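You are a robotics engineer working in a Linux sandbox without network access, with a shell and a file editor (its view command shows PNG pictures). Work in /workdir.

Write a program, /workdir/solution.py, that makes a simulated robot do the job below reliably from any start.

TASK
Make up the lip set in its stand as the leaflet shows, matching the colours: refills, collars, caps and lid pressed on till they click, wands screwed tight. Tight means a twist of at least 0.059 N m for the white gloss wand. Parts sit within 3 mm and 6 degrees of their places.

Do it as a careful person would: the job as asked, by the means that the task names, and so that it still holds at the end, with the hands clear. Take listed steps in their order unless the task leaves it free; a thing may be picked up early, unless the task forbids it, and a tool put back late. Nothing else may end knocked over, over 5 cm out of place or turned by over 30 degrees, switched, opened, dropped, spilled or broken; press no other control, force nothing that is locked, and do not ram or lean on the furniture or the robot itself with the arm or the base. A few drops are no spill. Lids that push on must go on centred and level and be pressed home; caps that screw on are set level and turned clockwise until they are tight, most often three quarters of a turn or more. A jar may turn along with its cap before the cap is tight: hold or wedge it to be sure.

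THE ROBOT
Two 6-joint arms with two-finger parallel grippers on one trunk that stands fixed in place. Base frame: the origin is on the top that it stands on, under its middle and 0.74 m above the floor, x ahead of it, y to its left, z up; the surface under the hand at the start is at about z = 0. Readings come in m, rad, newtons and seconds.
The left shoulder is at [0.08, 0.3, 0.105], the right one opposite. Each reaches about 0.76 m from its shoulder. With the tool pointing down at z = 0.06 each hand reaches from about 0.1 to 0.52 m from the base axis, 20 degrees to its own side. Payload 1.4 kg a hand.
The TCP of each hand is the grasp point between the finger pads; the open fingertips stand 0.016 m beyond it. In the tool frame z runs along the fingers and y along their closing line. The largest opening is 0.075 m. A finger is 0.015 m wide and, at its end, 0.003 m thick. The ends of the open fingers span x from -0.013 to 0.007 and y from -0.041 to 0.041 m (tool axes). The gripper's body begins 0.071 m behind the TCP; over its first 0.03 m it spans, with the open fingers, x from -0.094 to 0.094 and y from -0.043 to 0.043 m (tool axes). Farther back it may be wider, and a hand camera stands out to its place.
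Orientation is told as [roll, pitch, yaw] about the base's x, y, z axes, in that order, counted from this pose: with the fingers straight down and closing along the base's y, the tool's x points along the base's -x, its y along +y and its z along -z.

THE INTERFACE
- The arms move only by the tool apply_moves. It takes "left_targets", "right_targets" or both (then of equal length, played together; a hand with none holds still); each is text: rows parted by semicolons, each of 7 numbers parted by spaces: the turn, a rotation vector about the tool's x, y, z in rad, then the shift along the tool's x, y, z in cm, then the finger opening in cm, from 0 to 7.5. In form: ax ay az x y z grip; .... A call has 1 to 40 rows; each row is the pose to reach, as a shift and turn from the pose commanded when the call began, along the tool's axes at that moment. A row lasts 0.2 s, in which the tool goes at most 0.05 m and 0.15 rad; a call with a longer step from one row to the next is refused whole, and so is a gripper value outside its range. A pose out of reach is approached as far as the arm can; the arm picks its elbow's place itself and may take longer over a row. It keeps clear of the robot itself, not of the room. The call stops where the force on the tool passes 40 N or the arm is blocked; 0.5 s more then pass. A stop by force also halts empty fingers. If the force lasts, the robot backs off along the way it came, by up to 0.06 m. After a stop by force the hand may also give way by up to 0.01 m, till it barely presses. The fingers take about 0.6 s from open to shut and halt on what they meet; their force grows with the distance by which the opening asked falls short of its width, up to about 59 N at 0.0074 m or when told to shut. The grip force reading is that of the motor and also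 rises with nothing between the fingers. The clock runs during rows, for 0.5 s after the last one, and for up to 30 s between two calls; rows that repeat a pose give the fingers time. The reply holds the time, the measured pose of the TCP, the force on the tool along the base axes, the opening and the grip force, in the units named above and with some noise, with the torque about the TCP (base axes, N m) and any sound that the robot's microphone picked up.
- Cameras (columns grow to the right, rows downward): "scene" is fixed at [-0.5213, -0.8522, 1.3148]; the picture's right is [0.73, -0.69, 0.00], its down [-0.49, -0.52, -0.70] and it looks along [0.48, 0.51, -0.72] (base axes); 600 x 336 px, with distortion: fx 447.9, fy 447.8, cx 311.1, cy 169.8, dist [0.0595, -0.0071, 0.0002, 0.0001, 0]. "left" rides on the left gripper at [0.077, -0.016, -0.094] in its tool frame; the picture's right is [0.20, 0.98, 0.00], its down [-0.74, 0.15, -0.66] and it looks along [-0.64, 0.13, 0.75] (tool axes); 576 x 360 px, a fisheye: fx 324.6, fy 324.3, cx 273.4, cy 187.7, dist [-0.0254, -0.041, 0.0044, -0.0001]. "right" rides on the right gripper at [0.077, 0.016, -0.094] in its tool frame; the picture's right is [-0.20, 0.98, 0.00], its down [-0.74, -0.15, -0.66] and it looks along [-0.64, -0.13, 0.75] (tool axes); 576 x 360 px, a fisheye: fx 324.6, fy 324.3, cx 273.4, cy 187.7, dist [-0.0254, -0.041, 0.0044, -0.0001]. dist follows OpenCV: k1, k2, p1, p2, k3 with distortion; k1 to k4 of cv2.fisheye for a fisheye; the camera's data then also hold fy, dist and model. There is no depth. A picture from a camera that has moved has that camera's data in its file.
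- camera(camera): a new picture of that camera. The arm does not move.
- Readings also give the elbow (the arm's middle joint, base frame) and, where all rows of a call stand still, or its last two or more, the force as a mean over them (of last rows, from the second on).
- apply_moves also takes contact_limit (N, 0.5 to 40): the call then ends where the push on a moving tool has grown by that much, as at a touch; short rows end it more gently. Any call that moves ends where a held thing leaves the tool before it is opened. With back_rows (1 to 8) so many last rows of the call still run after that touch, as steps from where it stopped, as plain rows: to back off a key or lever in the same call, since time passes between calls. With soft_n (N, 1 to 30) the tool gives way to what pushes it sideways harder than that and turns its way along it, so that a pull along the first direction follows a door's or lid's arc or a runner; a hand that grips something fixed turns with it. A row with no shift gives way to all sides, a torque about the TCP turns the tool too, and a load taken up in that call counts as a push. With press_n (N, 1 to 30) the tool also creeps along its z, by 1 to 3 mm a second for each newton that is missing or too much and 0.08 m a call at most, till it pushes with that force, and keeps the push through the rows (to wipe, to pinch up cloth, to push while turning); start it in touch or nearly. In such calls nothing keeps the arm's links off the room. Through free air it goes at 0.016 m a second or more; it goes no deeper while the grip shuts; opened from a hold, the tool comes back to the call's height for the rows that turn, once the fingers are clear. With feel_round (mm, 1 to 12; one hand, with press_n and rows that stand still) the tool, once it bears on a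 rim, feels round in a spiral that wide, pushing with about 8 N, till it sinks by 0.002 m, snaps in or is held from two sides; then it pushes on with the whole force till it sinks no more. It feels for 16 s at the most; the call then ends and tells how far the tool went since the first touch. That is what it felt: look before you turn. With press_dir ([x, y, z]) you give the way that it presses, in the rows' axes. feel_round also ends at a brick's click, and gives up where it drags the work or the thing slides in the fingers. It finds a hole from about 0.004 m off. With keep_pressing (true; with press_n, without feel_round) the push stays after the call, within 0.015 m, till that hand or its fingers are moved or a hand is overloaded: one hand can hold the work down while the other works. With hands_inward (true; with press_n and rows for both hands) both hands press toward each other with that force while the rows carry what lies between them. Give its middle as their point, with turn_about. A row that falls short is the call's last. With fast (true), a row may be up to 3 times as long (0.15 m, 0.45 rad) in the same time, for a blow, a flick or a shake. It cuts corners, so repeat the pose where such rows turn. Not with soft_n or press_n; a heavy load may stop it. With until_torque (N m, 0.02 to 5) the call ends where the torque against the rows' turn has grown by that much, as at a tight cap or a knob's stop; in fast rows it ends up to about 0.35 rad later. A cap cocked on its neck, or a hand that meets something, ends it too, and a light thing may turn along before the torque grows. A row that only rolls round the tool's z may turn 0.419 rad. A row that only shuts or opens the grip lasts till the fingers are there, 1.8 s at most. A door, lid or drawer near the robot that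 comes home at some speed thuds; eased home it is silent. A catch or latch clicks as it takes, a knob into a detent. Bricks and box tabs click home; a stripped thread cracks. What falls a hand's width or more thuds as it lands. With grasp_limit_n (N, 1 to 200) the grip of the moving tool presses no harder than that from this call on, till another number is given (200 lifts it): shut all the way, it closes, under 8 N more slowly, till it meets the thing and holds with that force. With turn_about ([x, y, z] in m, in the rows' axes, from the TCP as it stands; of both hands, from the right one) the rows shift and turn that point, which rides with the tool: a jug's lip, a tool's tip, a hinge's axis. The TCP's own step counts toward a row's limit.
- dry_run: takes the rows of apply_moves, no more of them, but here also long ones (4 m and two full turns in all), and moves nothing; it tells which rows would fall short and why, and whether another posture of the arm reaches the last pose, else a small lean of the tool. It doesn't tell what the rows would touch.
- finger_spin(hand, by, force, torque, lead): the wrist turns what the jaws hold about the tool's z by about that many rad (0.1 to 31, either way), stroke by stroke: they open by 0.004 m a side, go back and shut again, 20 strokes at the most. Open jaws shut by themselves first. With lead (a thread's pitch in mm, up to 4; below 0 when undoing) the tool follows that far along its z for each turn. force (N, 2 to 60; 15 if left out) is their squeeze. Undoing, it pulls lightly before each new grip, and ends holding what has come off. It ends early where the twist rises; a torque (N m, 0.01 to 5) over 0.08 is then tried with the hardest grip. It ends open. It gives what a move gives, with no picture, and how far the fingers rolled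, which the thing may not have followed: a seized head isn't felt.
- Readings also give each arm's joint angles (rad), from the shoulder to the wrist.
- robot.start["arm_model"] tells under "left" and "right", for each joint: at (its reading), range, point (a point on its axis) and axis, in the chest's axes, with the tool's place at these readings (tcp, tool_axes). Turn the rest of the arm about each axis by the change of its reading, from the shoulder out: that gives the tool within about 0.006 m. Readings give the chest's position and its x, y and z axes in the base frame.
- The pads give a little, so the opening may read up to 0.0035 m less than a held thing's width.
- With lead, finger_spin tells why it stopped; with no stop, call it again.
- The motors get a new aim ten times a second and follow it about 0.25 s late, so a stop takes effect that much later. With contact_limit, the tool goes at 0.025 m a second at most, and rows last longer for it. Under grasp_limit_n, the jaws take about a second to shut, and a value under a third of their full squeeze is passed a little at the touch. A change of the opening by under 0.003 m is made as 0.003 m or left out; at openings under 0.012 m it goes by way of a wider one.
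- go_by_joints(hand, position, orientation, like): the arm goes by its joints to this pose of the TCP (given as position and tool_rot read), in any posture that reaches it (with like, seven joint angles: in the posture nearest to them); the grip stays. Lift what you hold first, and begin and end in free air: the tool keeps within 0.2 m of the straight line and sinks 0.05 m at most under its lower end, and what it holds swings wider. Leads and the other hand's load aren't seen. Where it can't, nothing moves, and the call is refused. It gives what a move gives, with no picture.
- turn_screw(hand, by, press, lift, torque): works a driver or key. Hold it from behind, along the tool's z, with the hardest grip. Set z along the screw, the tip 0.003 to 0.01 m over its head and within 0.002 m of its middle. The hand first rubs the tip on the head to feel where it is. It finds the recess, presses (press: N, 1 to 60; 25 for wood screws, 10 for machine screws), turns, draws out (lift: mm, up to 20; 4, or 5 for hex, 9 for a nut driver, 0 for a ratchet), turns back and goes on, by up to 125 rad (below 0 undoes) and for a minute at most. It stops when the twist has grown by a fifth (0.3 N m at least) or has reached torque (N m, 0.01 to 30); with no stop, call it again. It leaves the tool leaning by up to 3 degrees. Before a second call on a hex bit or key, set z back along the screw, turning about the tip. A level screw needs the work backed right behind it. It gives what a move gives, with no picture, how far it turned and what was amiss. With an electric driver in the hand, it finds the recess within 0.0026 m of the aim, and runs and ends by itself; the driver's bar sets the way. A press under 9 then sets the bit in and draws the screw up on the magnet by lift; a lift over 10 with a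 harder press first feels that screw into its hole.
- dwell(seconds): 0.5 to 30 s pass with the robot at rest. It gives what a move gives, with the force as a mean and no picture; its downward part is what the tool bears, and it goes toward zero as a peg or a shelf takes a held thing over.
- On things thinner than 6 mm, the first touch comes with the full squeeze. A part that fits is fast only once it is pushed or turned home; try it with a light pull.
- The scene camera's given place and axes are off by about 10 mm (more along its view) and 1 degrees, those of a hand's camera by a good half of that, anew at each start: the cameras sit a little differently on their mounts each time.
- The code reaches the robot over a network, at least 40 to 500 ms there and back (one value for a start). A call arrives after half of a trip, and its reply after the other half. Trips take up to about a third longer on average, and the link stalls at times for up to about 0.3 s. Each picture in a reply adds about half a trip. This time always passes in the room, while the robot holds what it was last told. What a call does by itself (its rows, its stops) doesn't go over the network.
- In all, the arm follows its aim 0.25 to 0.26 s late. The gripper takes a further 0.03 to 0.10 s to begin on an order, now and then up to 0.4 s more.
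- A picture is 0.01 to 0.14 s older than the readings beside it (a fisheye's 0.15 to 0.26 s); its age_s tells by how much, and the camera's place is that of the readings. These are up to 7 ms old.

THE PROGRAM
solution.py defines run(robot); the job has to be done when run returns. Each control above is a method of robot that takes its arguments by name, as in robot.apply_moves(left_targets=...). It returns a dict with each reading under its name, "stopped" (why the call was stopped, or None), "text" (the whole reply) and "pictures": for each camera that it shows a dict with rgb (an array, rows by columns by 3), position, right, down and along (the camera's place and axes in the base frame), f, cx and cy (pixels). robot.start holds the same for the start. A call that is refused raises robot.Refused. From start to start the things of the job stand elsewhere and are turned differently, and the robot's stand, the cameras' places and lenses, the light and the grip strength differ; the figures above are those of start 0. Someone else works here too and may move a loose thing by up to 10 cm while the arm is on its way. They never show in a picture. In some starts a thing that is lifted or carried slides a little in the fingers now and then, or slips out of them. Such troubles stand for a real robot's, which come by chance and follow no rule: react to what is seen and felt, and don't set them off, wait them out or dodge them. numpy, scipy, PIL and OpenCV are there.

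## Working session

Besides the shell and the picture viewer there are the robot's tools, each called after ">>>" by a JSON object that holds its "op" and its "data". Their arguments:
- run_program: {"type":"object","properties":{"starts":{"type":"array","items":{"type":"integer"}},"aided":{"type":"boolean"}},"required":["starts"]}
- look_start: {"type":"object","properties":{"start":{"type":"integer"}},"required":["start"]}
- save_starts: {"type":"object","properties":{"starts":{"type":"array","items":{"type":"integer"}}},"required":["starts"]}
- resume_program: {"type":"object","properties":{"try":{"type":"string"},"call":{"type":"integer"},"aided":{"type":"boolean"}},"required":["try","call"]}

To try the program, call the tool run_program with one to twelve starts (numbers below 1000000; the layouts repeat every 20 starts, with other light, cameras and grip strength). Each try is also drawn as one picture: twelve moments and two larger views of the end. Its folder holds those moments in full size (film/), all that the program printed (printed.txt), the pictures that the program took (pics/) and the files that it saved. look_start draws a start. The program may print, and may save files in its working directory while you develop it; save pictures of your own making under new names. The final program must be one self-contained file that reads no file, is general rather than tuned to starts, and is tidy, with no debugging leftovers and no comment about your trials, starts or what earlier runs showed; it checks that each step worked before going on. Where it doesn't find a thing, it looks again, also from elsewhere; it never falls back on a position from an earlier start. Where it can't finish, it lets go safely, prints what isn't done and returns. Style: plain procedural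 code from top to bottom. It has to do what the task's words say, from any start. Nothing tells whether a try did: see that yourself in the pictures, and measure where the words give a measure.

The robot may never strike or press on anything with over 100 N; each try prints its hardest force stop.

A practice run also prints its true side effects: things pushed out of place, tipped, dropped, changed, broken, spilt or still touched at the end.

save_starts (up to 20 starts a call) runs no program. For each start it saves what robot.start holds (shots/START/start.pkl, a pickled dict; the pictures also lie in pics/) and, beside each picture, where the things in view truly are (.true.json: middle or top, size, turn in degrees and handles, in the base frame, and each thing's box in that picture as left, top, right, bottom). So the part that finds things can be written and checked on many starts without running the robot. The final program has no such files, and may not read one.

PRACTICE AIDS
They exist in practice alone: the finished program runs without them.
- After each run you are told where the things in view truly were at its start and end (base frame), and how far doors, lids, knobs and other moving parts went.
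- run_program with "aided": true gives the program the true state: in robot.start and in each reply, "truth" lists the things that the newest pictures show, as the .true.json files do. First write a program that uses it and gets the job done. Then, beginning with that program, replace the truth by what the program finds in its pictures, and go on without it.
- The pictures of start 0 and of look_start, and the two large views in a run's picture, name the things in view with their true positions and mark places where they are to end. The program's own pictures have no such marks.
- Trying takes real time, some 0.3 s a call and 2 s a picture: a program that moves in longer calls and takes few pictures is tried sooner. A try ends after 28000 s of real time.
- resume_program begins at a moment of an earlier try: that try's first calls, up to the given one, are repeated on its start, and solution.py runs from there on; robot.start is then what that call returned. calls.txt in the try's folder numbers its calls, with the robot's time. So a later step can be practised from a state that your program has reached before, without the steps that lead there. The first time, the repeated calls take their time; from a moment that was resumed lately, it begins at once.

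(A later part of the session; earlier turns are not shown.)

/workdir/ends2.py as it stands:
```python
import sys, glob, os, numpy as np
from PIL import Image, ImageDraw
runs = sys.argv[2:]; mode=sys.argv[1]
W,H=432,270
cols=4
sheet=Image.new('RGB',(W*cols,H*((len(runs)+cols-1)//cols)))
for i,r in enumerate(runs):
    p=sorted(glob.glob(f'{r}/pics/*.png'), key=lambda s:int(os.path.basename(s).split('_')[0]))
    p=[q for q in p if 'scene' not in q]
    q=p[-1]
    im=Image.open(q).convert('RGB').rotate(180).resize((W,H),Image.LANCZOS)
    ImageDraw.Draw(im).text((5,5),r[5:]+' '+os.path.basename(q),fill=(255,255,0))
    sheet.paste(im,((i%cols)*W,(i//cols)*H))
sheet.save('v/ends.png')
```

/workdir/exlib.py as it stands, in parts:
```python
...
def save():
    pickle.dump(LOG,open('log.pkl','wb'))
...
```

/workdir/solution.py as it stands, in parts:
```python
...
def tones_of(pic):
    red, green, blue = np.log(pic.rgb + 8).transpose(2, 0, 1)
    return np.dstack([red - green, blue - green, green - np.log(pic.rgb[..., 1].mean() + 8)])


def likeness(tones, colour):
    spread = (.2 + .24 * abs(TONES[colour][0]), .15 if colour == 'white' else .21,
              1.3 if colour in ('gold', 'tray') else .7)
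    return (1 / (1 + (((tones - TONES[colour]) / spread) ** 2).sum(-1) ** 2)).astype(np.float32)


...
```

View /workdir/v/ends.png

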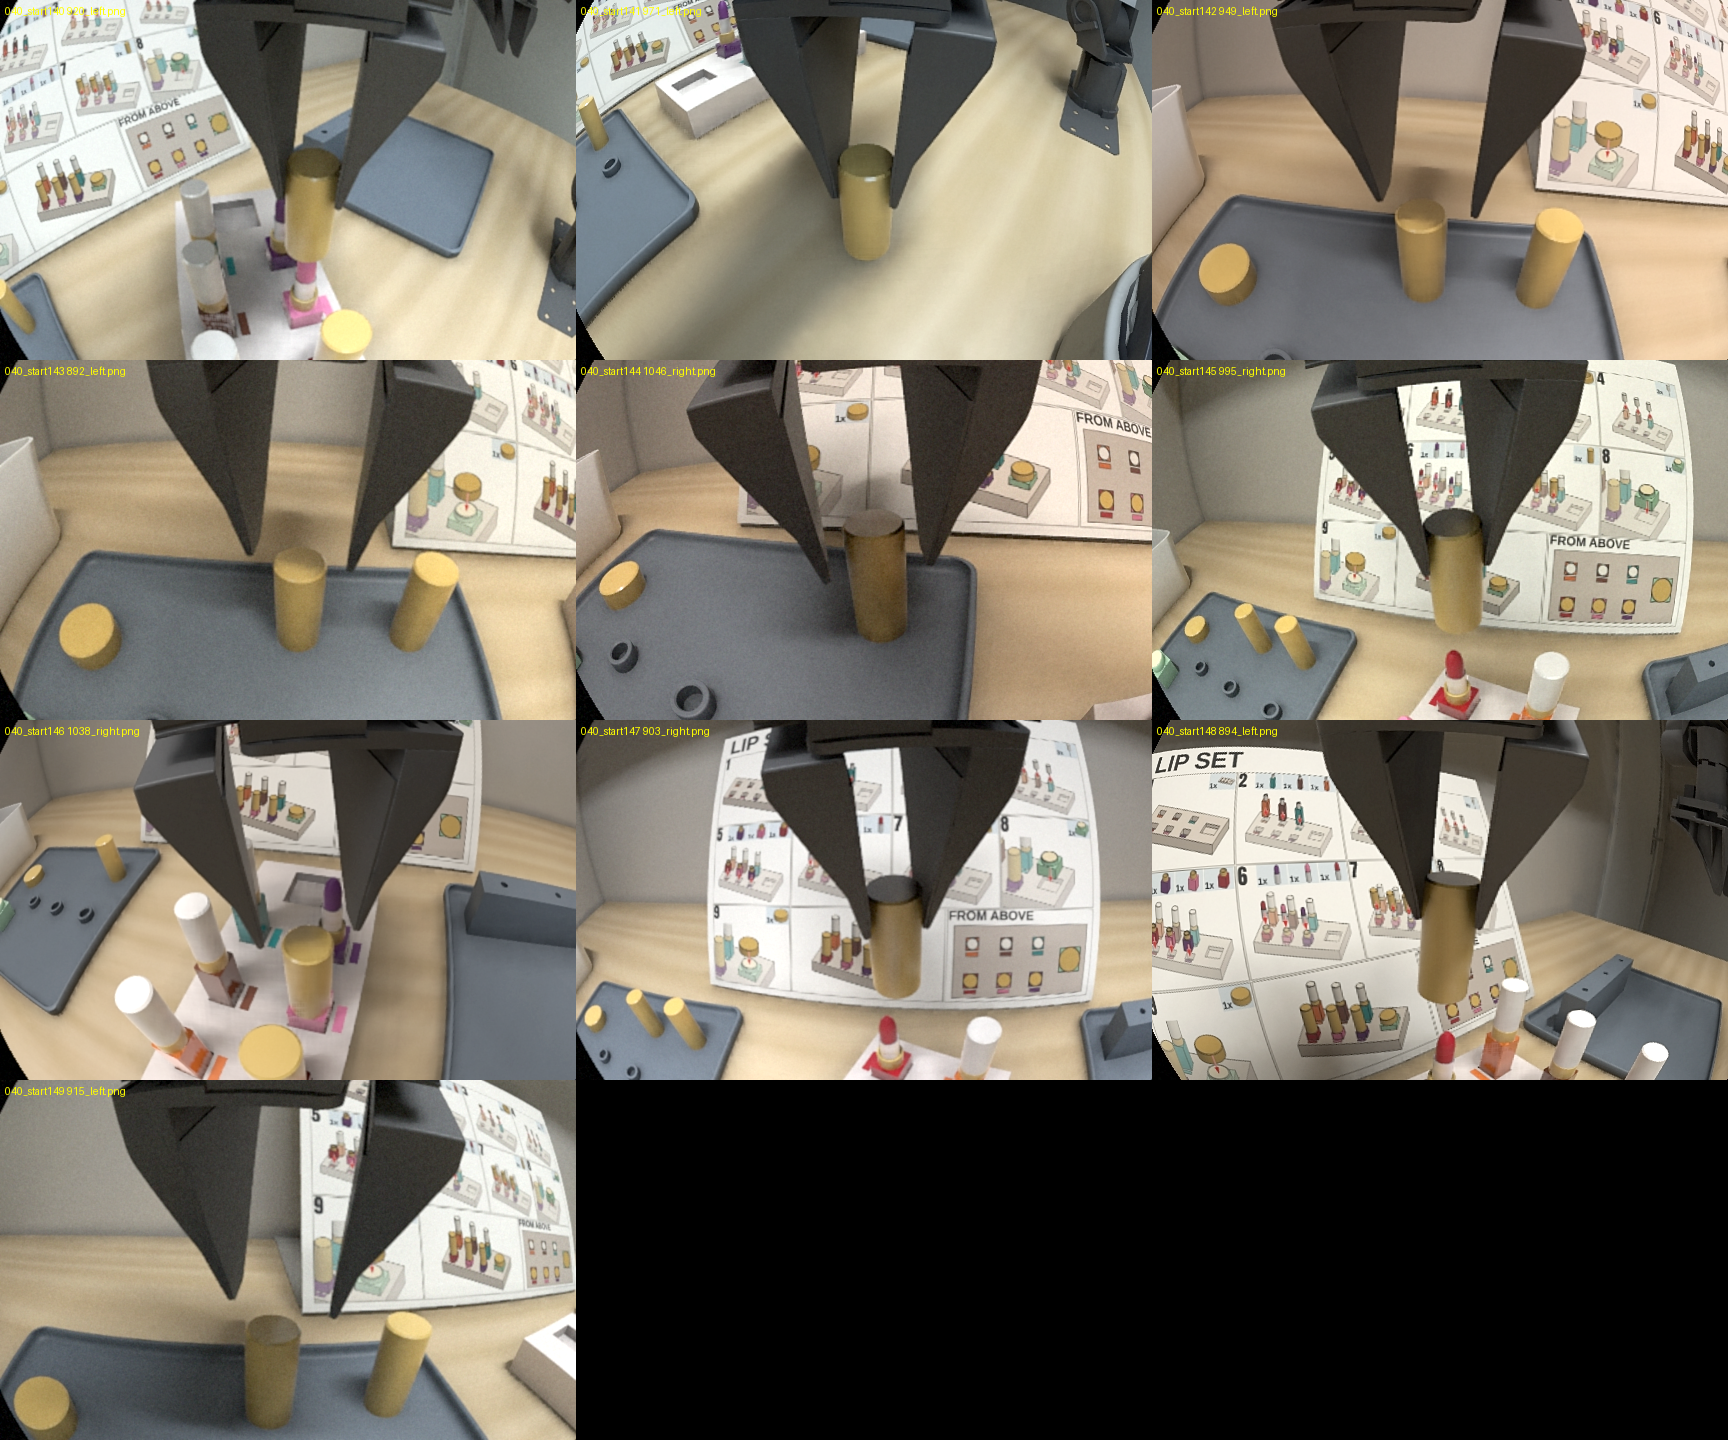

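```bash
cd /workdir; cat > ends3.py <<'E'
import sys, glob, os, numpy as np, cv2
from PIL import Image, ImageDraw
import solution as S
runs = sys.argv[1:]
W,H=420,300; cols=4
sheet=Image.new('RGB',(W*cols,H*((len(runs)+cols-1)//cols)))
for i,r in enumerate(runs):
    r,_,k=r.partition(':')
    p=sorted(glob.glob(f'{r}/pics/*.png'), key=lambda s:int(os.path.basename(s).split('_')[0]))
    p=[q for q in p if 'scene' not in q]
    best=[]
    for j,q in enumerate(p[-75:-30] if not k else [p[-int(k)]]):
        a=np.asarray(Image.open(q).convert('RGB').rotate(180)).astype(np.float32)
        t=S.tones_of(S.Bag(rgb=cv2.GaussianBlur(a,(0,0),1)))
        ms=[cv2.erode((S.likeness(t,c)>.6).astype(np.uint8),np.ones((4,4))) for c in ('red','pink','purple')]
        # tall blobs count
        sc=[];pts=[]
        for m in ms:
            n,lab,st,ce=cv2.connectedComponentsWithStats(m)
            ar=sorted(st[1:,4],reverse=True)+[0,0]
            sc.append(ar[1]); pts+= [ce[1+x] for x in np.argsort(-st[1:,4])[:2]]
        best.append((min(sc)*(1+j/30),q,np.mean(pts,0) if pts else (288,180),a))
    _,q,c,a=max(best,key=lambda b:b[0])
    a=255*(a/np.percentile(a,99.5)).clip(0,1)**.8
    x=int(np.clip(c[0]-W/2,0,576-W)); y=int(np.clip(c[1]-H/2,0,360-H))
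    im=Image.fromarray(a[y:y+H,x:x+W].astype(np.uint8))
    ImageDraw.Draw(im).text((5,5),r[5:]+' -%d'%(len(p)-p.index(q)),fill=(255,255,0))
    sheet.paste(im,((i%cols)*W,(i//cols)*H))
sheet.save('v/ends.png')
E
python ends3.py runs/040_start14?
```

```text
(no output)
```

View /workdir/v/ends.png

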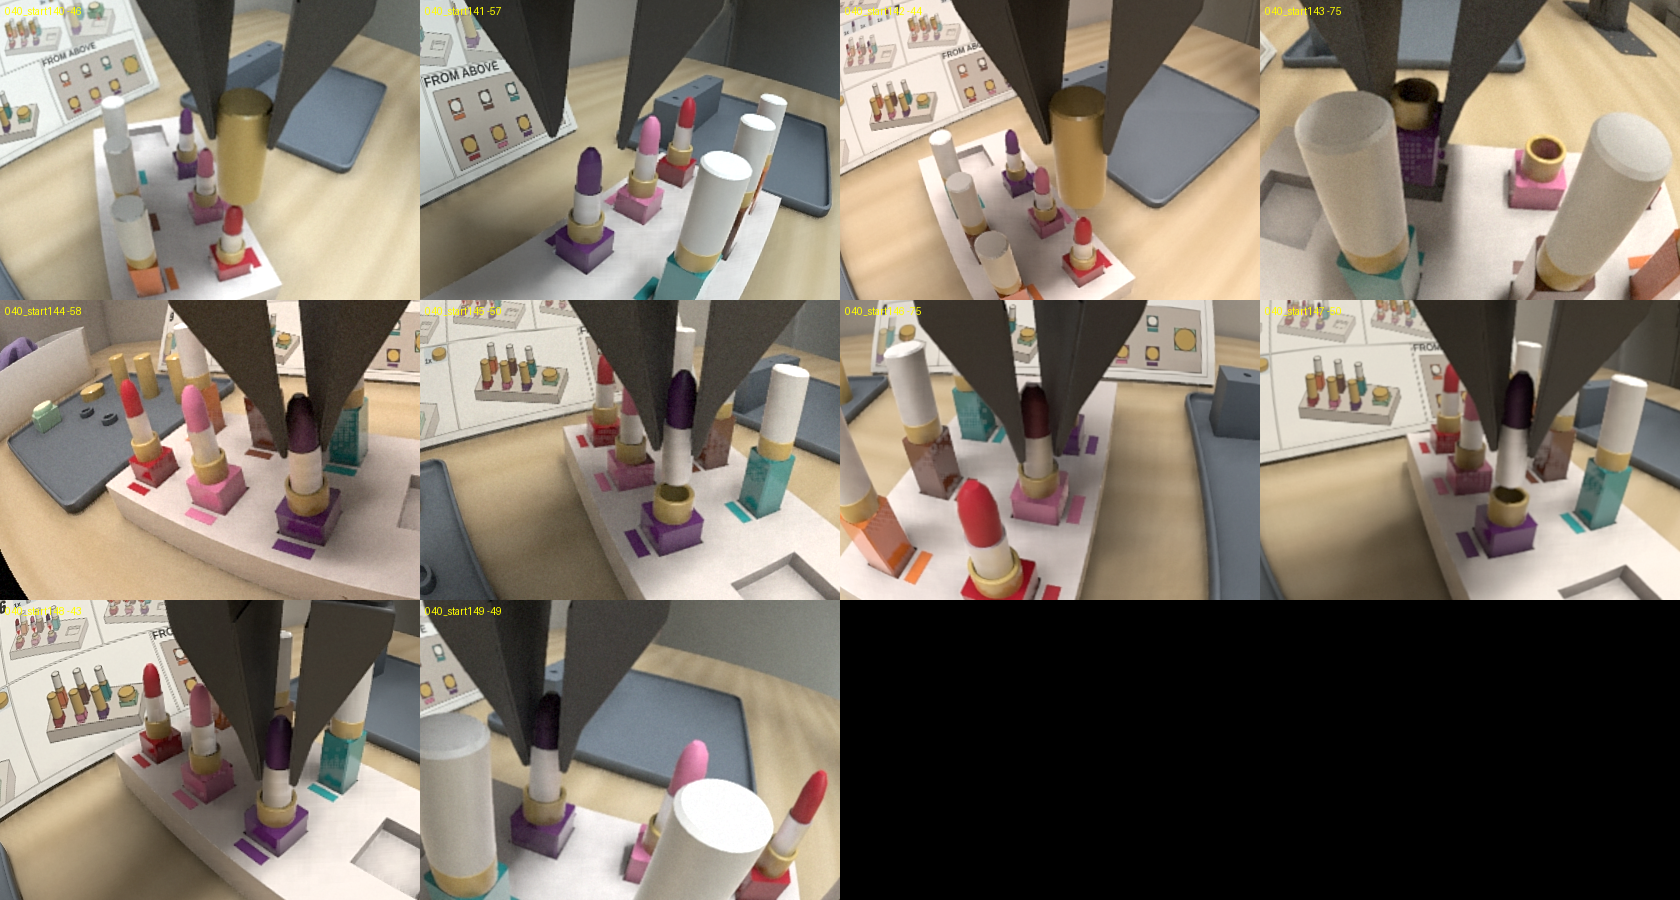

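>>> {"op": "run_program", "data": {"starts": [150,151,152,153,154,155,156,157,158,159]}}

```text
start 150: the program ran to its end; ended at 1552 s after 978 calls; force stops 0; side effects: none; picture: runs/041_start150/film.png
truly, at the start (base frame, m): stone lip set stand middle [0.247, 0.023, 0.015], turned -173.0 degrees; red lipstick case middle [0.208, 0.173, 0.026], turned 89.0 degrees; pink lipstick case middle [0.209, 0.297, 0.026], turned 89.0 degrees; purple lipstick case middle [0.209, 0.235, 0.026], turned 89.0 degrees; orange gloss tube middle [0.286, -0.25, 0.044], turned 84.0 degrees; brown gloss tube middle [0.279, -0.312, 0.044], turned 84.0 degrees; teal gloss tube middle [0.292, -0.189, 0.044], turned 84.0 degrees; green balm pot middle [0.235, 0.354, 0.02], turned 89.0 degrees; red lipstick refill middle [0.279, 0.234, 0.029], turned 89.0 degrees; gold lipstick cap middle [0.349, 0.296, 0.032], turned 89.0 degrees; pink lipstick refill middle [0.278, 0.172, 0.029], turned 89.0 degrees; gold lipstick cap middle [0.349, 0.234, 0.032], turned 89.0 degrees; purple lipstick refill middle [0.279, 0.296, 0.029], turned 89.0 degrees; gold lipstick cap middle [0.348, 0.172, 0.032], turned 89.0 degrees; gold gloss collar middle [0.223, -0.181, 0.01], turned 84.0 degrees; white gloss wand middle [0.364, -0.196, 0.05], turned 84.0 degrees
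truly, at the end (base frame, m): stone lip set stand middle [0.247, 0.023, 0.015], turned -173.0 degrees; red lipstick case middle [0.325, 0.061, 0.035], turned 7.0 degrees; pink lipstick case middle [0.273, 0.054, 0.035], turned -173.0 degrees; purple lipstick case middle [0.222, 0.048, 0.035], turned 97.0 degrees; orange gloss tube middle [0.332, 0.006, 0.045], turned 95.0 degrees; brown gloss tube middle [0.28, -0.001, 0.045], turned 94.0 degrees; teal gloss tube middle [0.229, -0.007, 0.045], turned -176.0 degrees; green balm pot middle [0.168, 0.013, 0.035], turned 7.0 degrees; gold lipstick cap middle [0.325, 0.061, 0.071], turned 49.0 degrees; gold lipstick cap middle [0.273, 0.054, 0.071], turned 53.0 degrees; gold lipstick cap middle [0.222, 0.048, 0.071], turned 57.0 degrees; white gloss wand middle [0.332, 0.006, 0.069], turned 110.0 degrees; white gloss wand middle [0.28, -0.001, 0.069], turned 126.0 degrees; gold gloss collar middle [0.229, -0.007, 0.069], turned -179.0 degrees; white gloss wand middle [0.229, -0.007, 0.069], turned 142.0 degrees; gold balm lid middle [0.168, 0.013, 0.049], turned 30.0 degrees
The lip set is made up.

start 151: the program ran to its end; ended at 1535 s after 927 calls; force stops 0; side effects: none; picture: runs/041_start151/film.png
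truly, at the start (base frame, m): stone lip set stand middle [0.291, 0.02, 0.015], turned 178.0 degrees; red lipstick case middle [0.258, 0.182, 0.026], turned 89.0 degrees; pink lipstick case middle [0.259, 0.306, 0.026], turned 89.0 degrees; purple lipstick case middle [0.259, 0.244, 0.026], turned 89.0 degrees; orange gloss tube middle [0.341, -0.24, 0.044], turned 86.0 degrees; brown gloss tube middle [0.337, -0.302, 0.044], turned 86.0 degrees; teal gloss tube middle [0.345, -0.178, 0.044], turned 86.0 degrees; green balm pot middle [0.285, 0.363, 0.02], turned 89.0 degrees; red lipstick refill middle [0.329, 0.243, 0.029], turned 89.0 degrees; gold lipstick cap middle [0.399, 0.304, 0.032], turned 89.0 degrees; pink lipstick refill middle [0.328, 0.181, 0.029], turned 89.0 degrees; gold lipstick cap middle [0.399, 0.242, 0.032], turned 89.0 degrees; purple lipstick refill middle [0.329, 0.305, 0.029], turned 89.0 degrees; gold lipstick cap middle [0.398, 0.18, 0.032], turned 89.0 degrees; gold gloss collar middle [0.275, -0.174, 0.01], turned 86.0 degrees; white gloss wand middle [0.417, -0.183, 0.05], turned 86.0 degrees
truly, at the end (base frame, m): stone lip set stand middle [0.291, 0.021, 0.015], turned 177.0 degrees; red lipstick case middle [0.374, 0.044, 0.035], turned 87.0 degrees; pink lipstick case middle [0.322, 0.047, 0.035], turned 87.0 degrees; purple lipstick case middle [0.271, 0.049, 0.035], turned 87.0 degrees; orange gloss tube middle [0.372, -0.011, 0.045], turned 84.0 degrees; brown gloss tube middle [0.32, -0.009, 0.045], turned 175.0 degrees; teal gloss tube middle [0.268, -0.006, 0.045], turned 175.0 degrees; green balm pot middle [0.211, 0.024, 0.035], turned 87.0 degrees; gold lipstick cap middle [0.374, 0.044, 0.071], turned 49.0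 degrees; gold lipstick cap middle [0.322, 0.047, 0.071], turned 55.0 degrees; gold lipstick cap middle [0.271, 0.049, 0.071], turned 58.0 degrees; white gloss wand middle [0.372, -0.011, 0.069], turned 108.0 degrees; white gloss wand middle [0.32, -0.009, 0.069], turned 123.0 degrees; gold gloss collar middle [0.268, -0.006, 0.069], turned 136.0 degrees; white gloss wand middle [0.268, -0.006, 0.069], turned 138.0 degrees; gold balm lid middle [0.211, 0.024, 0.049], turned 16.0 degrees
The lip set is made up.

start 152: the program ran to its end; ended at 1655 s after 997 calls; force stops 0; side effects: none; picture: runs/041_start152/film.png
truly, at the start (base frame, m): stone lip set stand middle [0.337, -0.039, 0.015], turned 148.0 degrees; red lipstick case middle [0.308, 0.132, 0.026], turned 90.0 degrees; pink lipstick case middle [0.308, 0.256, 0.026], turned 90.0 degrees; purple lipstick case middle [0.308, 0.194, 0.026], turned 90.0 degrees; orange gloss tube middle [0.386, -0.318, 0.044], turned 83.0 degrees; brown gloss tube middle [0.378, -0.379, 0.044], turned 83.0 degrees; teal gloss tube middle [0.393, -0.256, 0.044], turned 83.0 degrees; green balm pot middle [0.333, 0.313, 0.02], turned 90.0 degrees; red lipstick refill middle [0.378, 0.194, 0.029], turned 90.0 degrees; gold lipstick cap middle [0.448, 0.256, 0.032], turned 90.0 degrees; pink lipstick refill middle [0.378, 0.132, 0.029], turned 90.0 degrees; gold lipstick cap middle [0.448, 0.194, 0.032], turned 90.0 degrees; purple lipstick refill middle [0.378, 0.256, 0.029], turned 90.0 degrees; gold lipstick cap middle [0.448, 0.132, 0.032], turned 90.0 degrees; gold gloss collar middle [0.324, -0.247, 0.01], turned 83.0 degrees; white gloss wand middle [0.465, -0.265, 0.05], turned 83.0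 degrees
truly, at the end (base frame, m): stone lip set stand middle [0.337, -0.039, 0.015], turned 148.0 degrees; red lipstick case middle [0.422, -0.059, 0.035], turned 58.0 degrees; pink lipstick case middle [0.378, -0.032, 0.035], turned 58.0 degrees; purple lipstick case middle [0.334, -0.004, 0.035], turned 58.0 degrees; orange gloss tube middle [0.392, -0.106, 0.045], turned 146.0 degrees; brown gloss tube middle [0.348, -0.079, 0.045], turned 146.0 degrees; teal gloss tube middle [0.304, -0.051, 0.045], turned 146.0 degrees; green balm pot middle [0.27, 0.003, 0.035], turned 58.0 degrees; gold lipstick cap middle [0.422, -0.059, 0.071], turned 35.0 degrees; gold lipstick cap middle [0.378, -0.032, 0.071], turned 58.0 degrees; gold lipstick cap middle [0.334, -0.004, 0.071], turned 66.0 degrees; white gloss wand middle [0.392, -0.106, 0.069], turned 107.0 degrees; gold gloss collar middle [0.348, -0.079, 0.069], turned 119.0 degrees; white gloss wand middle [0.348, -0.079, 0.069], turned 119.0 degrees; gold gloss collar middle [0.304, -0.051, 0.069], turned 141.0 degrees; white gloss wand middle [0.304, -0.051, 0.069], turned 138.0 degrees
The lip set is made up.

start 153: the program ran to its end; ended at 1779 s after 943 calls; force stops 0; side effects: none; picture: runs/041_start153/film.png
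truly, at the start (base frame, m): stone lip set stand middle [0.23, 0.034, 0.015], turned 161.0 degrees; red lipstick case middle [0.215, 0.224, 0.026], turned 87.0 degrees; pink lipstick case middle [0.222, 0.347, 0.026], turned 87.0 degrees; purple lipstick case middle [0.218, 0.286, 0.026], turned 87.0 degrees; orange gloss tube middle [0.291, -0.203, 0.044], turned 92.0 degrees; brown gloss tube middle [0.293, -0.265, 0.044], turned 92.0 degrees; teal gloss tube middle [0.289, -0.141, 0.044], turned 92.0 degrees; green balm pot middle [0.25, 0.403, 0.02], turned 87.0 degrees; red lipstick refill middle [0.288, 0.282, 0.029], turned 87.0 degrees; gold lipstick cap middle [0.361, 0.34, 0.032], turned 87.0 degrees; pink lipstick refill middle [0.284, 0.22, 0.029], turned 87.0 degrees; gold lipstick cap middle [0.358, 0.278, 0.032], turned 87.0 degrees; purple lipstick refill middle [0.291, 0.343, 0.029], turned 87.0 degrees; gold lipstick cap middle [0.354, 0.216, 0.032], turned 87.0 degrees; gold gloss collar middle [0.219, -0.143, 0.01], turned 92.0 degrees; white gloss wand middle [0.361, -0.138, 0.05], turned 92.0 degrees
truly, at the end (base frame, m): stone lip set stand middle [0.23, 0.034, 0.015], turned 161.0 degrees; red lipstick case middle [0.317, 0.033, 0.035], turned 71.0 degrees; pink lipstick case middle [0.267, 0.05, 0.035], turned -19.0 degrees; purple lipstick case middle [0.218, 0.067, 0.035], turned 161.0 degrees; orange gloss tube middle [0.298, -0.019, 0.045], turned 159.0 degrees; brown gloss tube middle [0.249, -0.002, 0.045], turned 159.0 degrees; teal gloss tube middle [0.2, 0.014, 0.045], turned 158.0 degrees; green balm pot middle [0.154, 0.059, 0.035], turned 71.0 degrees; gold lipstick cap middle [0.317, 0.033, 0.071], turned 33.0 degrees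; gold lipstick cap middle [0.267, 0.05, 0.071], turned 41.0 degrees; gold lipstick cap middle [0.218, 0.067, 0.071], turned 46.0 degrees; gold gloss collar middle [0.298, -0.019, 0.069], turned 106.0 degrees; white gloss wand middle [0.298, -0.019, 0.069], turned 110.0 degrees; gold gloss collar middle [0.249, -0.002, 0.069], turned 91.0 degrees; white gloss wand middle [0.249, -0.002, 0.069], turned 131.0 degrees; gold gloss collar middle [0.2, 0.014, 0.069], turned 163.0 degrees
collar at the brown pocket: the gold collar is not where it was
The lip set is made up.

start 154: the program ran to its end; ended at 1693 s after 1029 calls; force stops 0; side effects: none; picture: runs/041_start154/film.png
truly, at the start (base frame, m): stone lip set stand middle [0.265, -0.178, 0.015], turned 11.0 degrees; red lipstick case middle [0.272, 0.021, 0.026], turned 91.0 degrees; pink lipstick case middle [0.27, 0.145, 0.026], turned 91.0 degrees; purple lipstick case middle [0.271, 0.083, 0.026], turned 91.0 degrees; orange gloss tube middle [0.336, -0.396, 0.044], turned 91.0 degrees; brown gloss tube middle [0.337, -0.458, 0.044], turned 91.0 degrees; teal gloss tube middle [0.334, -0.334, 0.044], turned 91.0 degrees; green balm pot middle [0.295, 0.202, 0.02], turned 91.0 degrees; red lipstick refill middle [0.341, 0.084, 0.029], turned 91.0 degrees; gold lipstick cap middle [0.41, 0.146, 0.032], turned 91.0 degrees; pink lipstick refill middle [0.342, 0.022, 0.029], turned 91.0 degrees; gold lipstick cap middle [0.411, 0.084, 0.032], turned 91.0 degrees; purple lipstick refill middle [0.34, 0.145, 0.029], turned 91.0 degrees; gold lipstick cap middle [0.412, 0.022, 0.032], turned 91.0 degrees; gold gloss collar middle [0.264, -0.336, 0.01], turned 91.0 degrees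; white gloss wand middle [0.406, -0.333, 0.05], turned 91.0 degrees
truly, at the end (base frame, m): stone lip set stand middle [0.265, -0.178, 0.015], turned 11.0 degrees; red lipstick case middle [0.191, -0.222, 0.035], turned 11.0 degrees; pink lipstick case middle [0.241, -0.211, 0.035], turned 101.0 degrees; purple lipstick case middle [0.293, -0.202, 0.035], turned 11.0 degrees; brown gloss tube middle [0.23, -0.157, 0.045], turned 98.0 degrees; teal gloss tube middle [0.281, -0.147, 0.045], turned 98.0 degrees; green balm pot middle [0.344, -0.163, 0.035], turned -79.0 degrees; gold lipstick cap middle [0.191, -0.222, 0.071], turned 58.0 degrees; gold lipstick cap middle [0.241, -0.211, 0.071], turned 29.0 degrees; gold lipstick cap middle [0.293, -0.202, 0.071], turned 91.0 degrees; gold gloss collar middle [0.23, -0.157, 0.069], turned 158.0 degrees; white gloss wand middle [0.23, -0.157, 0.069], turned 146.0 degrees; gold gloss collar middle [0.281, -0.147, 0.069], turned 163.0 degrees; white gloss wand middle [0.281, -0.147, 0.069], turned 150.0 degrees; gold balm lid middle [0.344, -0.163, 0.049], turned 68.0 degrees; lilac t-shirt middle [0.338, 0.442, 0.04], its own corners (two of the hem, then the upper outer ends) [[0.342, 0.522, 0.007], [0.36, 0.446, 0.006], [0.239, 0.425, 0.006], [0.411, 0.502, 0.008]], the middle of its top edge [0.285, 0.35, 0.007], 17% lying open
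case at the red pocket: the red case has turned in the fingers
The lip set is made up.

start 155: the program ran to its end; ended at 1955 s after 1148 calls; force stops 0; side effects: none; picture: runs/041_start155/film.png
truly, at the start (base frame, m): stone lip set stand middle [0.436, -0.042, 0.015], turned -102.0 degrees; red lipstick case middle [0.309, 0.15, 0.026], turned 88.0 degrees; pink lipstick case middle [0.313, 0.274, 0.026], turned 88.0 degrees; purple lipstick case middle [0.311, 0.212, 0.026], turned 88.0 degrees; orange gloss tube middle [0.397, -0.305, 0.044], turned 93.0 degrees; brown gloss tube middle [0.4, -0.367, 0.044], turned 93.0 degrees; teal gloss tube middle [0.394, -0.243, 0.044], turned 93.0 degrees; green balm pot middle [0.34, 0.33, 0.02], turned 88.0 degrees; red lipstick refill middle [0.381, 0.209, 0.029], turned 88.0 degrees; gold lipstick cap middle [0.453, 0.269, 0.032], turned 88.0 degrees; pink lipstick refill middle [0.379, 0.147, 0.029], turned 88.0 degrees; gold lipstick cap middle [0.451, 0.207, 0.032], turned 88.0 degrees; purple lipstick refill middle [0.383, 0.271, 0.029], turned 88.0 degrees; gold lipstick cap middle [0.449, 0.145, 0.032], turned 88.0 degrees; gold gloss collar middle [0.324, -0.246, 0.01], turned 93.0 degrees; white gloss wand middle [0.466, -0.239, 0.05], turned 93.0 degrees
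truly, at the end (base frame, m): stone lip set stand middle [0.436, -0.042, 0.015], turned -102.0 degrees; red lipstick case middle [0.426, 0.044, 0.035], turned 78.0 degrees; pink lipstick case middle [0.415, -0.007, 0.035], turned 78.0 degrees; purple lipstick case middle [0.405, -0.058, 0.035], turned 78.0 degrees; orange gloss tube middle [0.48, 0.033, 0.045], turned -105.0 degrees; brown gloss tube middle [0.47, -0.018, 0.045], turned 166.0 degrees; teal gloss tube middle [0.459, -0.069, 0.045], turned 75.0 degrees; green balm pot middle [0.42, -0.121, 0.035], turned -12.0 degrees; gold lipstick cap middle [0.426, 0.044, 0.071], turned 60.0 degrees; gold lipstick cap middle [0.415, -0.007, 0.071], turned 59.0 degrees; gold lipstick cap middle [0.405, -0.058, 0.071], turned 59.0 degrees; white gloss wand middle [0.48, 0.033, 0.069], turned 119.0 degrees; gold gloss collar middle [0.47, -0.018, 0.069], turned 129.0 degrees; white gloss wand middle [0.47, -0.018, 0.069], turned 126.0 degrees; white gloss wand middle [0.459, -0.069, 0.069], turned 128.0 degrees; gold balm lid middle [0.42, -0.121, 0.049], turned 33.0 degrees
The lip set is made up.

start 156: the program ran to its end; ended at 1616 s after 966 calls; force stops 0; side effects: none; picture: runs/041_start156/film.png
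truly, at the start (base frame, m): stone lip set stand middle [0.316, 0.056, 0.015], turned -81.0 degrees; red lipstick case middle [0.272, 0.237, 0.026], turned 94.0 degrees; pink lipstick case middle [0.264, 0.36, 0.026], turned 94.0 degrees; purple lipstick case middle [0.268, 0.299, 0.026], turned 94.0 degrees; orange gloss tube middle [0.337, -0.192, 0.044], turned 92.0 degrees; brown gloss tube middle [0.339, -0.254, 0.044], turned 92.0 degrees; teal gloss tube middle [0.334, -0.13, 0.044], turned 92.0 degrees; green balm pot middle [0.285, 0.419, 0.02], turned 94.0 degrees; red lipstick refill middle [0.338, 0.303, 0.029], turned 94.0 degrees; gold lipstick cap middle [0.404, 0.37, 0.032], turned 94.0 degrees; pink lipstick refill middle [0.342, 0.241, 0.029], turned 94.0 degrees; gold lipstick cap middle [0.408, 0.308, 0.032], turned 94.0 degrees; purple lipstick refill middle [0.334, 0.365, 0.029], turned 94.0 degrees; gold lipstick cap middle [0.412, 0.246, 0.032], turned 94.0 degrees; gold gloss collar middle [0.264, -0.133, 0.01], turned 92.0 degrees; white gloss wand middle [0.406, -0.127, 0.05], turned 92.0 degrees
truly, at the end (base frame, m): stone lip set stand middle [0.316, 0.056, 0.015], turned -81.0 degrees; red lipstick case middle [0.275, 0.132, 0.035], turned 10.0 degrees; pink lipstick case middle [0.283, 0.081, 0.035], turned 9.0 degrees; purple lipstick case middle [0.293, 0.029, 0.035], turned 10.0 degrees; orange gloss tube middle [0.33, 0.142, 0.045], turned -173.0 degrees; brown gloss tube middle [0.339, 0.09, 0.045], turned 98.0 degrees; teal gloss tube middle [0.347, 0.039, 0.045], turned 97.0 degrees; green balm pot middle [0.33, -0.023, 0.035], turned 9.0 degrees; gold lipstick cap middle [0.283, 0.081, 0.071], turned 46.0 degrees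; gold lipstick cap middle [0.293, 0.029, 0.071], turned 52.0 degrees; gold gloss collar middle [0.33, 0.142, 0.069], turned 65.0 degrees; white gloss wand middle [0.33, 0.142, 0.069], turned 110.0 degrees; gold gloss collar middle [0.339, 0.09, 0.069], turned 120.0 degrees; white gloss wand middle [0.339, 0.09, 0.069], turned 129.0 degrees; gold gloss collar middle [0.347, 0.039, 0.069], turned 151.0 degrees; white gloss wand middle [0.347, 0.039, 0.069], turned 133.0 degrees
collar at the orange pocket: the gold collar is not where it was
The lip set is made up.

start 157: the program ran to its end; ended at 2078 s after 1015 calls; force stops 0; side effects: none; picture: runs/041_start157/film.png
truly, at the start (base frame, m): stone lip set stand middle [0.344, -0.054, 0.015], turned 45.0 degrees; red lipstick case middle [0.265, 0.125, 0.026], turned 92.0 degrees; pink lipstick case middle [0.261, 0.249, 0.026], turned 92.0 degrees; purple lipstick case middle [0.263, 0.187, 0.026], turned 92.0 degrees; orange gloss tube middle [0.334, -0.302, 0.044], turned 93.0 degrees; brown gloss tube middle [0.337, -0.364, 0.044], turned 93.0 degrees; teal gloss tube middle [0.331, -0.24, 0.044], turned 93.0 degrees; green balm pot middle [0.284, 0.307, 0.02], turned 92.0 degrees; red lipstick refill middle [0.333, 0.189, 0.029], turned 92.0 degrees; gold lipstick cap middle [0.4, 0.254, 0.032], turned 92.0 degrees; pink lipstick refill middle [0.335, 0.127, 0.029], turned 92.0 degrees; gold lipstick cap middle [0.403, 0.192, 0.032], turned 92.0 degrees; purple lipstick refill middle [0.33, 0.251, 0.029], turned 92.0 degrees; gold lipstick cap middle [0.405, 0.13, 0.032], turned 92.0 degrees; gold gloss collar middle [0.262, -0.243, 0.01], turned 93.0 degrees; white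 gloss wand middle [0.403, -0.237, 0.05], turned 93.0 degrees
truly, at the end (base frame, m): stone lip set stand middle [0.344, -0.054, 0.015], turned 45.0 degrees; red lipstick case middle [0.306, -0.132, 0.035], turned 45.0 degrees; pink lipstick case middle [0.343, -0.095, 0.035], turned 45.0 degrees; purple lipstick case middle [0.38, -0.059, 0.035], turned 135.0 degrees; orange gloss tube middle [0.266, -0.092, 0.045], turned 133.0 degrees; brown gloss tube middle [0.303, -0.055, 0.045], turned 132.0 degrees; teal gloss tube middle [0.34, -0.019, 0.045], turned 132.0 degrees; green balm pot middle [0.401, 0.002, 0.035], turned 135.0 degrees; gold lipstick cap middle [0.306, -0.132, 0.071], turned 19.0 degrees; gold lipstick cap middle [0.343, -0.095, 0.071], turned 75.0 degrees; gold lipstick cap middle [0.38, -0.059, 0.071], turned 50.0 degrees; white gloss wand middle [0.266, -0.092, 0.069], turned 123.0 degrees; gold gloss collar middle [0.303, -0.055, 0.069], turned 137.0 degrees; white gloss wand middle [0.303, -0.055, 0.069], turned 136.0 degrees; gold gloss collar middle [0.34, -0.019, 0.069], turned 153.0 degrees; white gloss wand middle [0.34, -0.019, 0.069], turned 145.0 degrees
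case at the pink pocket: the pink case is not where it was
The lip set is made up.

start 158: the program ran to its end; ended at 1758 s after 977 calls; force stops 0; side effects: none; picture: runs/041_start158/film.png
truly, at the start (base frame, m): stone lip set stand middle [0.313, -0.007, 0.015], turned 76.0 degrees; red lipstick case middle [0.321, 0.173, 0.026], turned 93.0 degrees; pink lipstick case middle [0.316, 0.297, 0.026], turned 93.0 degrees; purple lipstick case middle [0.319, 0.235, 0.026], turned 93.0 degrees; orange gloss tube middle [0.38, -0.251, 0.044], turned 88.0 degrees; brown gloss tube middle [0.378, -0.313, 0.044], turned 88.0 degrees; teal gloss tube middle [0.383, -0.189, 0.044], turned 88.0 degrees; green balm pot middle [0.338, 0.355, 0.02], turned 93.0 degrees; red lipstick refill middle [0.388, 0.238, 0.029], turned 93.0 degrees; gold lipstick cap middle [0.456, 0.303, 0.032], turned 93.0 degrees; pink lipstick refill middle [0.391, 0.176, 0.029], turned 93.0 degrees; gold lipstick cap middle [0.458, 0.241, 0.032], turned 93.0 degrees; purple lipstick refill middle [0.386, 0.3, 0.029], turned 93.0 degrees; gold lipstick cap middle [0.461, 0.179, 0.032], turned 93.0 degrees; gold gloss collar middle [0.313, -0.187, 0.01], turned 88.0 degrees; white gloss wand middle [0.455, -0.192, 0.05], turned 88.0 degrees
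truly, at the end (base frame, m): stone lip set stand middle [0.313, -0.007, 0.015], turned 76.0 degrees; red lipstick case middle [0.321, -0.094, 0.035], turned -14.0 degrees; pink lipstick case middle [0.333, -0.043, 0.035], turned -14.0 degrees; purple lipstick case middle [0.346, 0.007, 0.035], turned -14.0 degrees; orange gloss tube middle [0.266, -0.08, 0.045], turned 164.0 degrees; brown gloss tube middle [0.279, -0.029, 0.045], turned 164.0 degrees; teal gloss tube middle [0.291, 0.021, 0.045], turned 164.0 degrees; green balm pot middle [0.333, 0.07, 0.035], turned 76.0 degrees; gold lipstick cap middle [0.321, -0.094, 0.071], turned 35.0 degrees; gold lipstick cap middle [0.333, -0.043, 0.071], turned 49.0 degrees; gold lipstick cap middle [0.346, 0.007, 0.071], turned 63.0 degrees; gold gloss collar middle [0.266, -0.08, 0.069], turned 107.0 degrees; white gloss wand middle [0.266, -0.08, 0.069], turned 118.0 degrees; gold gloss collar middle [0.279, -0.029, 0.069], turned 125.0 degrees; white gloss wand middle [0.279, -0.029, 0.069], turned 130.0 degrees; gold gloss collar middle [0.291, 0.021, 0.069], turned 143.0 degrees
The lip set is made up.

start 159: the program ran to its end; ended at 1754 s after 1019 calls; force stops 0; side effects: none; picture: runs/041_start159/film.png
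truly, at the start (base frame, m): stone lip set stand middle [0.289, -0.05, 0.015], turned -56.0 degrees; red lipstick case middle [0.258, 0.132, 0.026], turned 90.0 degrees; pink lipstick case middle [0.258, 0.256, 0.026], turned 90.0 degrees; purple lipstick case middle [0.258, 0.194, 0.026], turned 90.0 degrees; orange gloss tube middle [0.328, -0.294, 0.044], turned 90.0 degrees; brown gloss tube middle [0.328, -0.356, 0.044], turned 90.0 degrees; teal gloss tube middle [0.328, -0.232, 0.044], turned 90.0 degrees; green balm pot middle [0.283, 0.313, 0.02], turned 90.0 degrees; red lipstick refill middle [0.328, 0.194, 0.029], turned 90.0 degrees; gold lipstick cap middle [0.398, 0.256, 0.032], turned 90.0 degrees; pink lipstick refill middle [0.328, 0.132, 0.029], turned 90.0 degrees; gold lipstick cap middle [0.398, 0.194, 0.032], turned 90.0 degrees; purple lipstick refill middle [0.328, 0.256, 0.029], turned 90.0 degrees; gold lipstick cap middle [0.398, 0.132, 0.032], turned 90.0 degrees; gold gloss collar middle [0.258, -0.232, 0.01], turned 90.0 degrees; white gloss wand middle [0.4, -0.232, 0.05], turned 90.0 degrees
truly, at the end (base frame, m): stone lip set stand middle [0.289, -0.05, 0.015], turned -56.0 degrees; pink lipstick case middle [0.249, -0.041, 0.035], turned 34.0 degrees; purple lipstick case middle [0.278, -0.084, 0.035], turned 34.0 degrees; orange gloss tube middle [0.266, 0.034, 0.045], turned 122.0 degrees; brown gloss tube middle [0.295, -0.01, 0.045], turned 122.0 degrees; teal gloss tube middle [0.325, -0.053, 0.045], turned 121.0 degrees; green balm pot middle [0.334, -0.117, 0.035], turned 34.0 degrees; gold lipstick cap middle [0.22, 0.002, 0.071], turned 37.0 degrees; gold lipstick cap middle [0.249, -0.041, 0.071], turned 27.0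 degrees; gold lipstick cap middle [0.278, -0.084, 0.071], turned 76.0 degrees; white gloss wand middle [0.266, 0.034, 0.069], turned 134.0 degrees; gold gloss collar middle [0.295, -0.01, 0.069], turned 135.0 degrees; white gloss wand middle [0.295, -0.01, 0.069], turned 136.0 degrees; gold gloss collar middle [0.325, -0.053, 0.069], turned 143.0 degrees; white gloss wand middle [0.325, -0.053, 0.069], turned 139.0 degrees; gold balm lid middle [0.334, -0.117, 0.049], turned 31.0 degrees
The lip set is made up.
```

```bash
cd /workdir; cp solution.py old/final_v2.py; python ends2.py end runs/041_start15?; cp v/ends.png v/b.png; python ends3.py runs/041_start15? runs/040_start143:47 runs/040_start143:52
```

```text
(no output)
```

View /workdir/v/b.png

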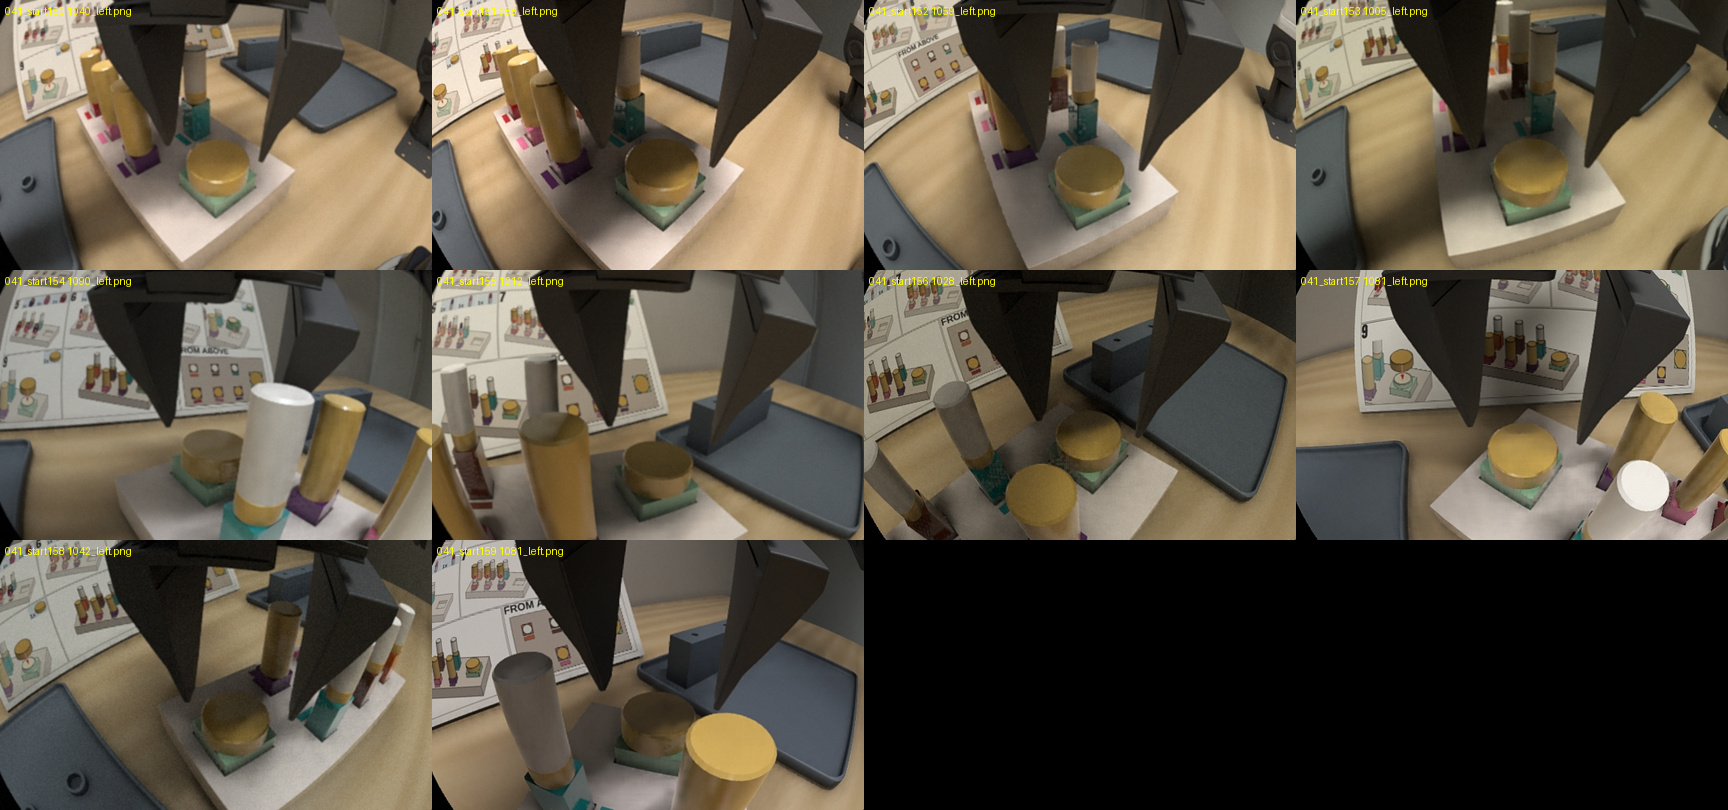

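View /workdir/v/ends.png

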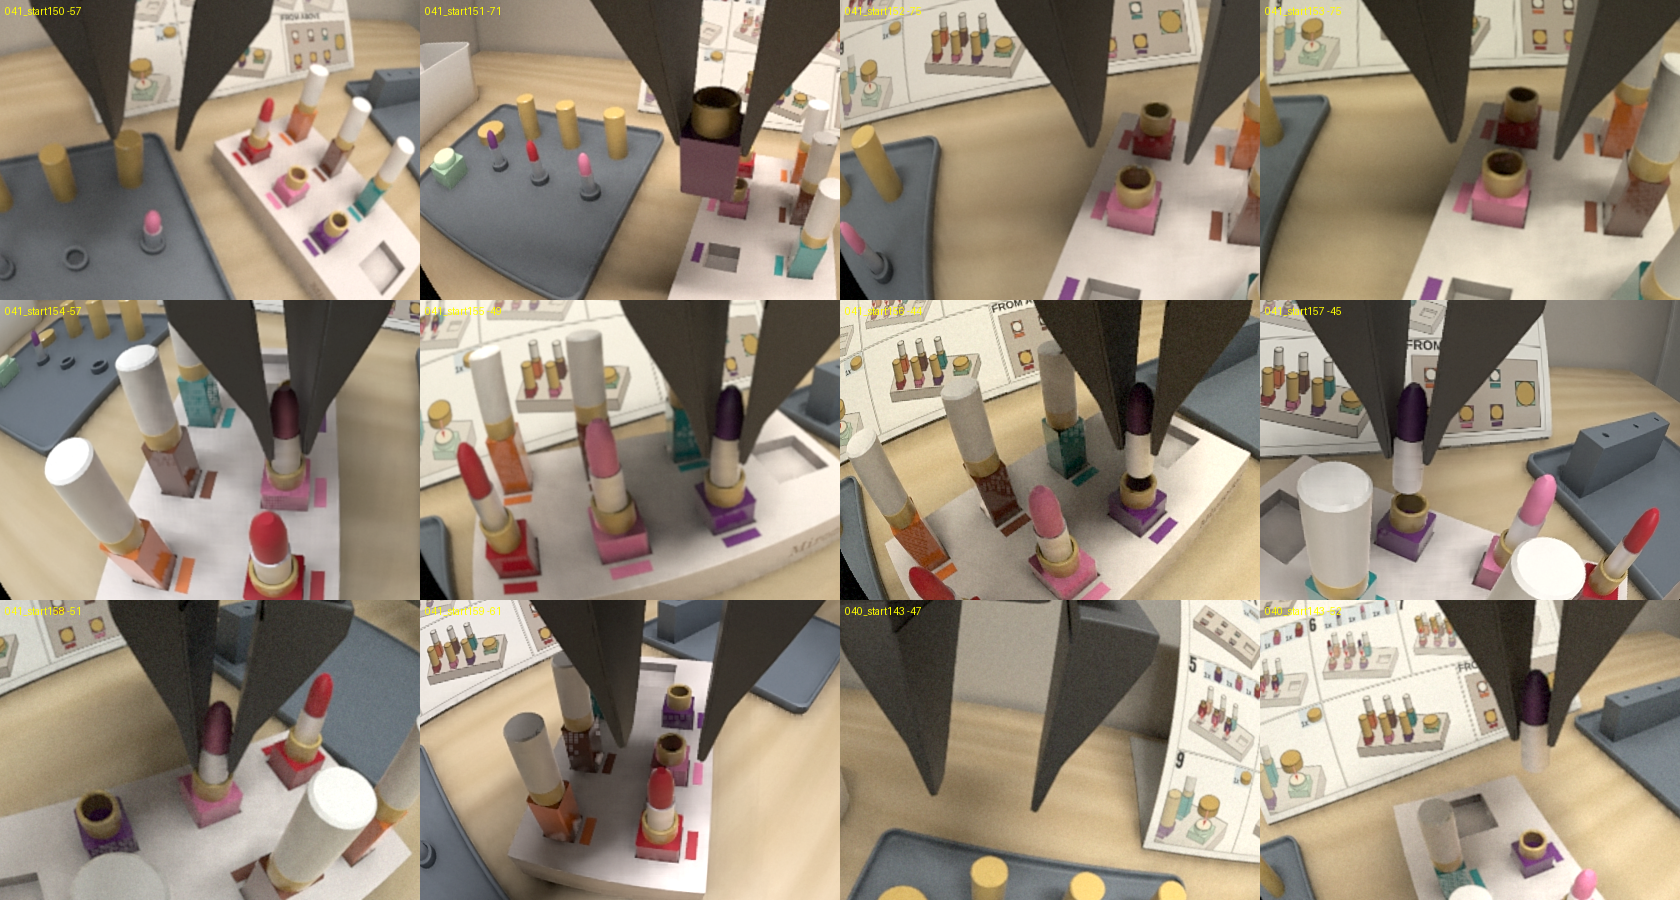

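```bash
cd /workdir; sed -i 's/p\[-75:-30\]/p[-47:-33]/' ends3.py; python ends3.py runs/041_start150 runs/041_start151 runs/041_start152 runs/041_start153 runs/041_start154 runs/041_start158 runs/041_start159 runs/040_start143 runs/041_start154:19 runs/041_start154:13 runs/041_start156:22 runs/041_start156:30
```

```text
(no output)
```

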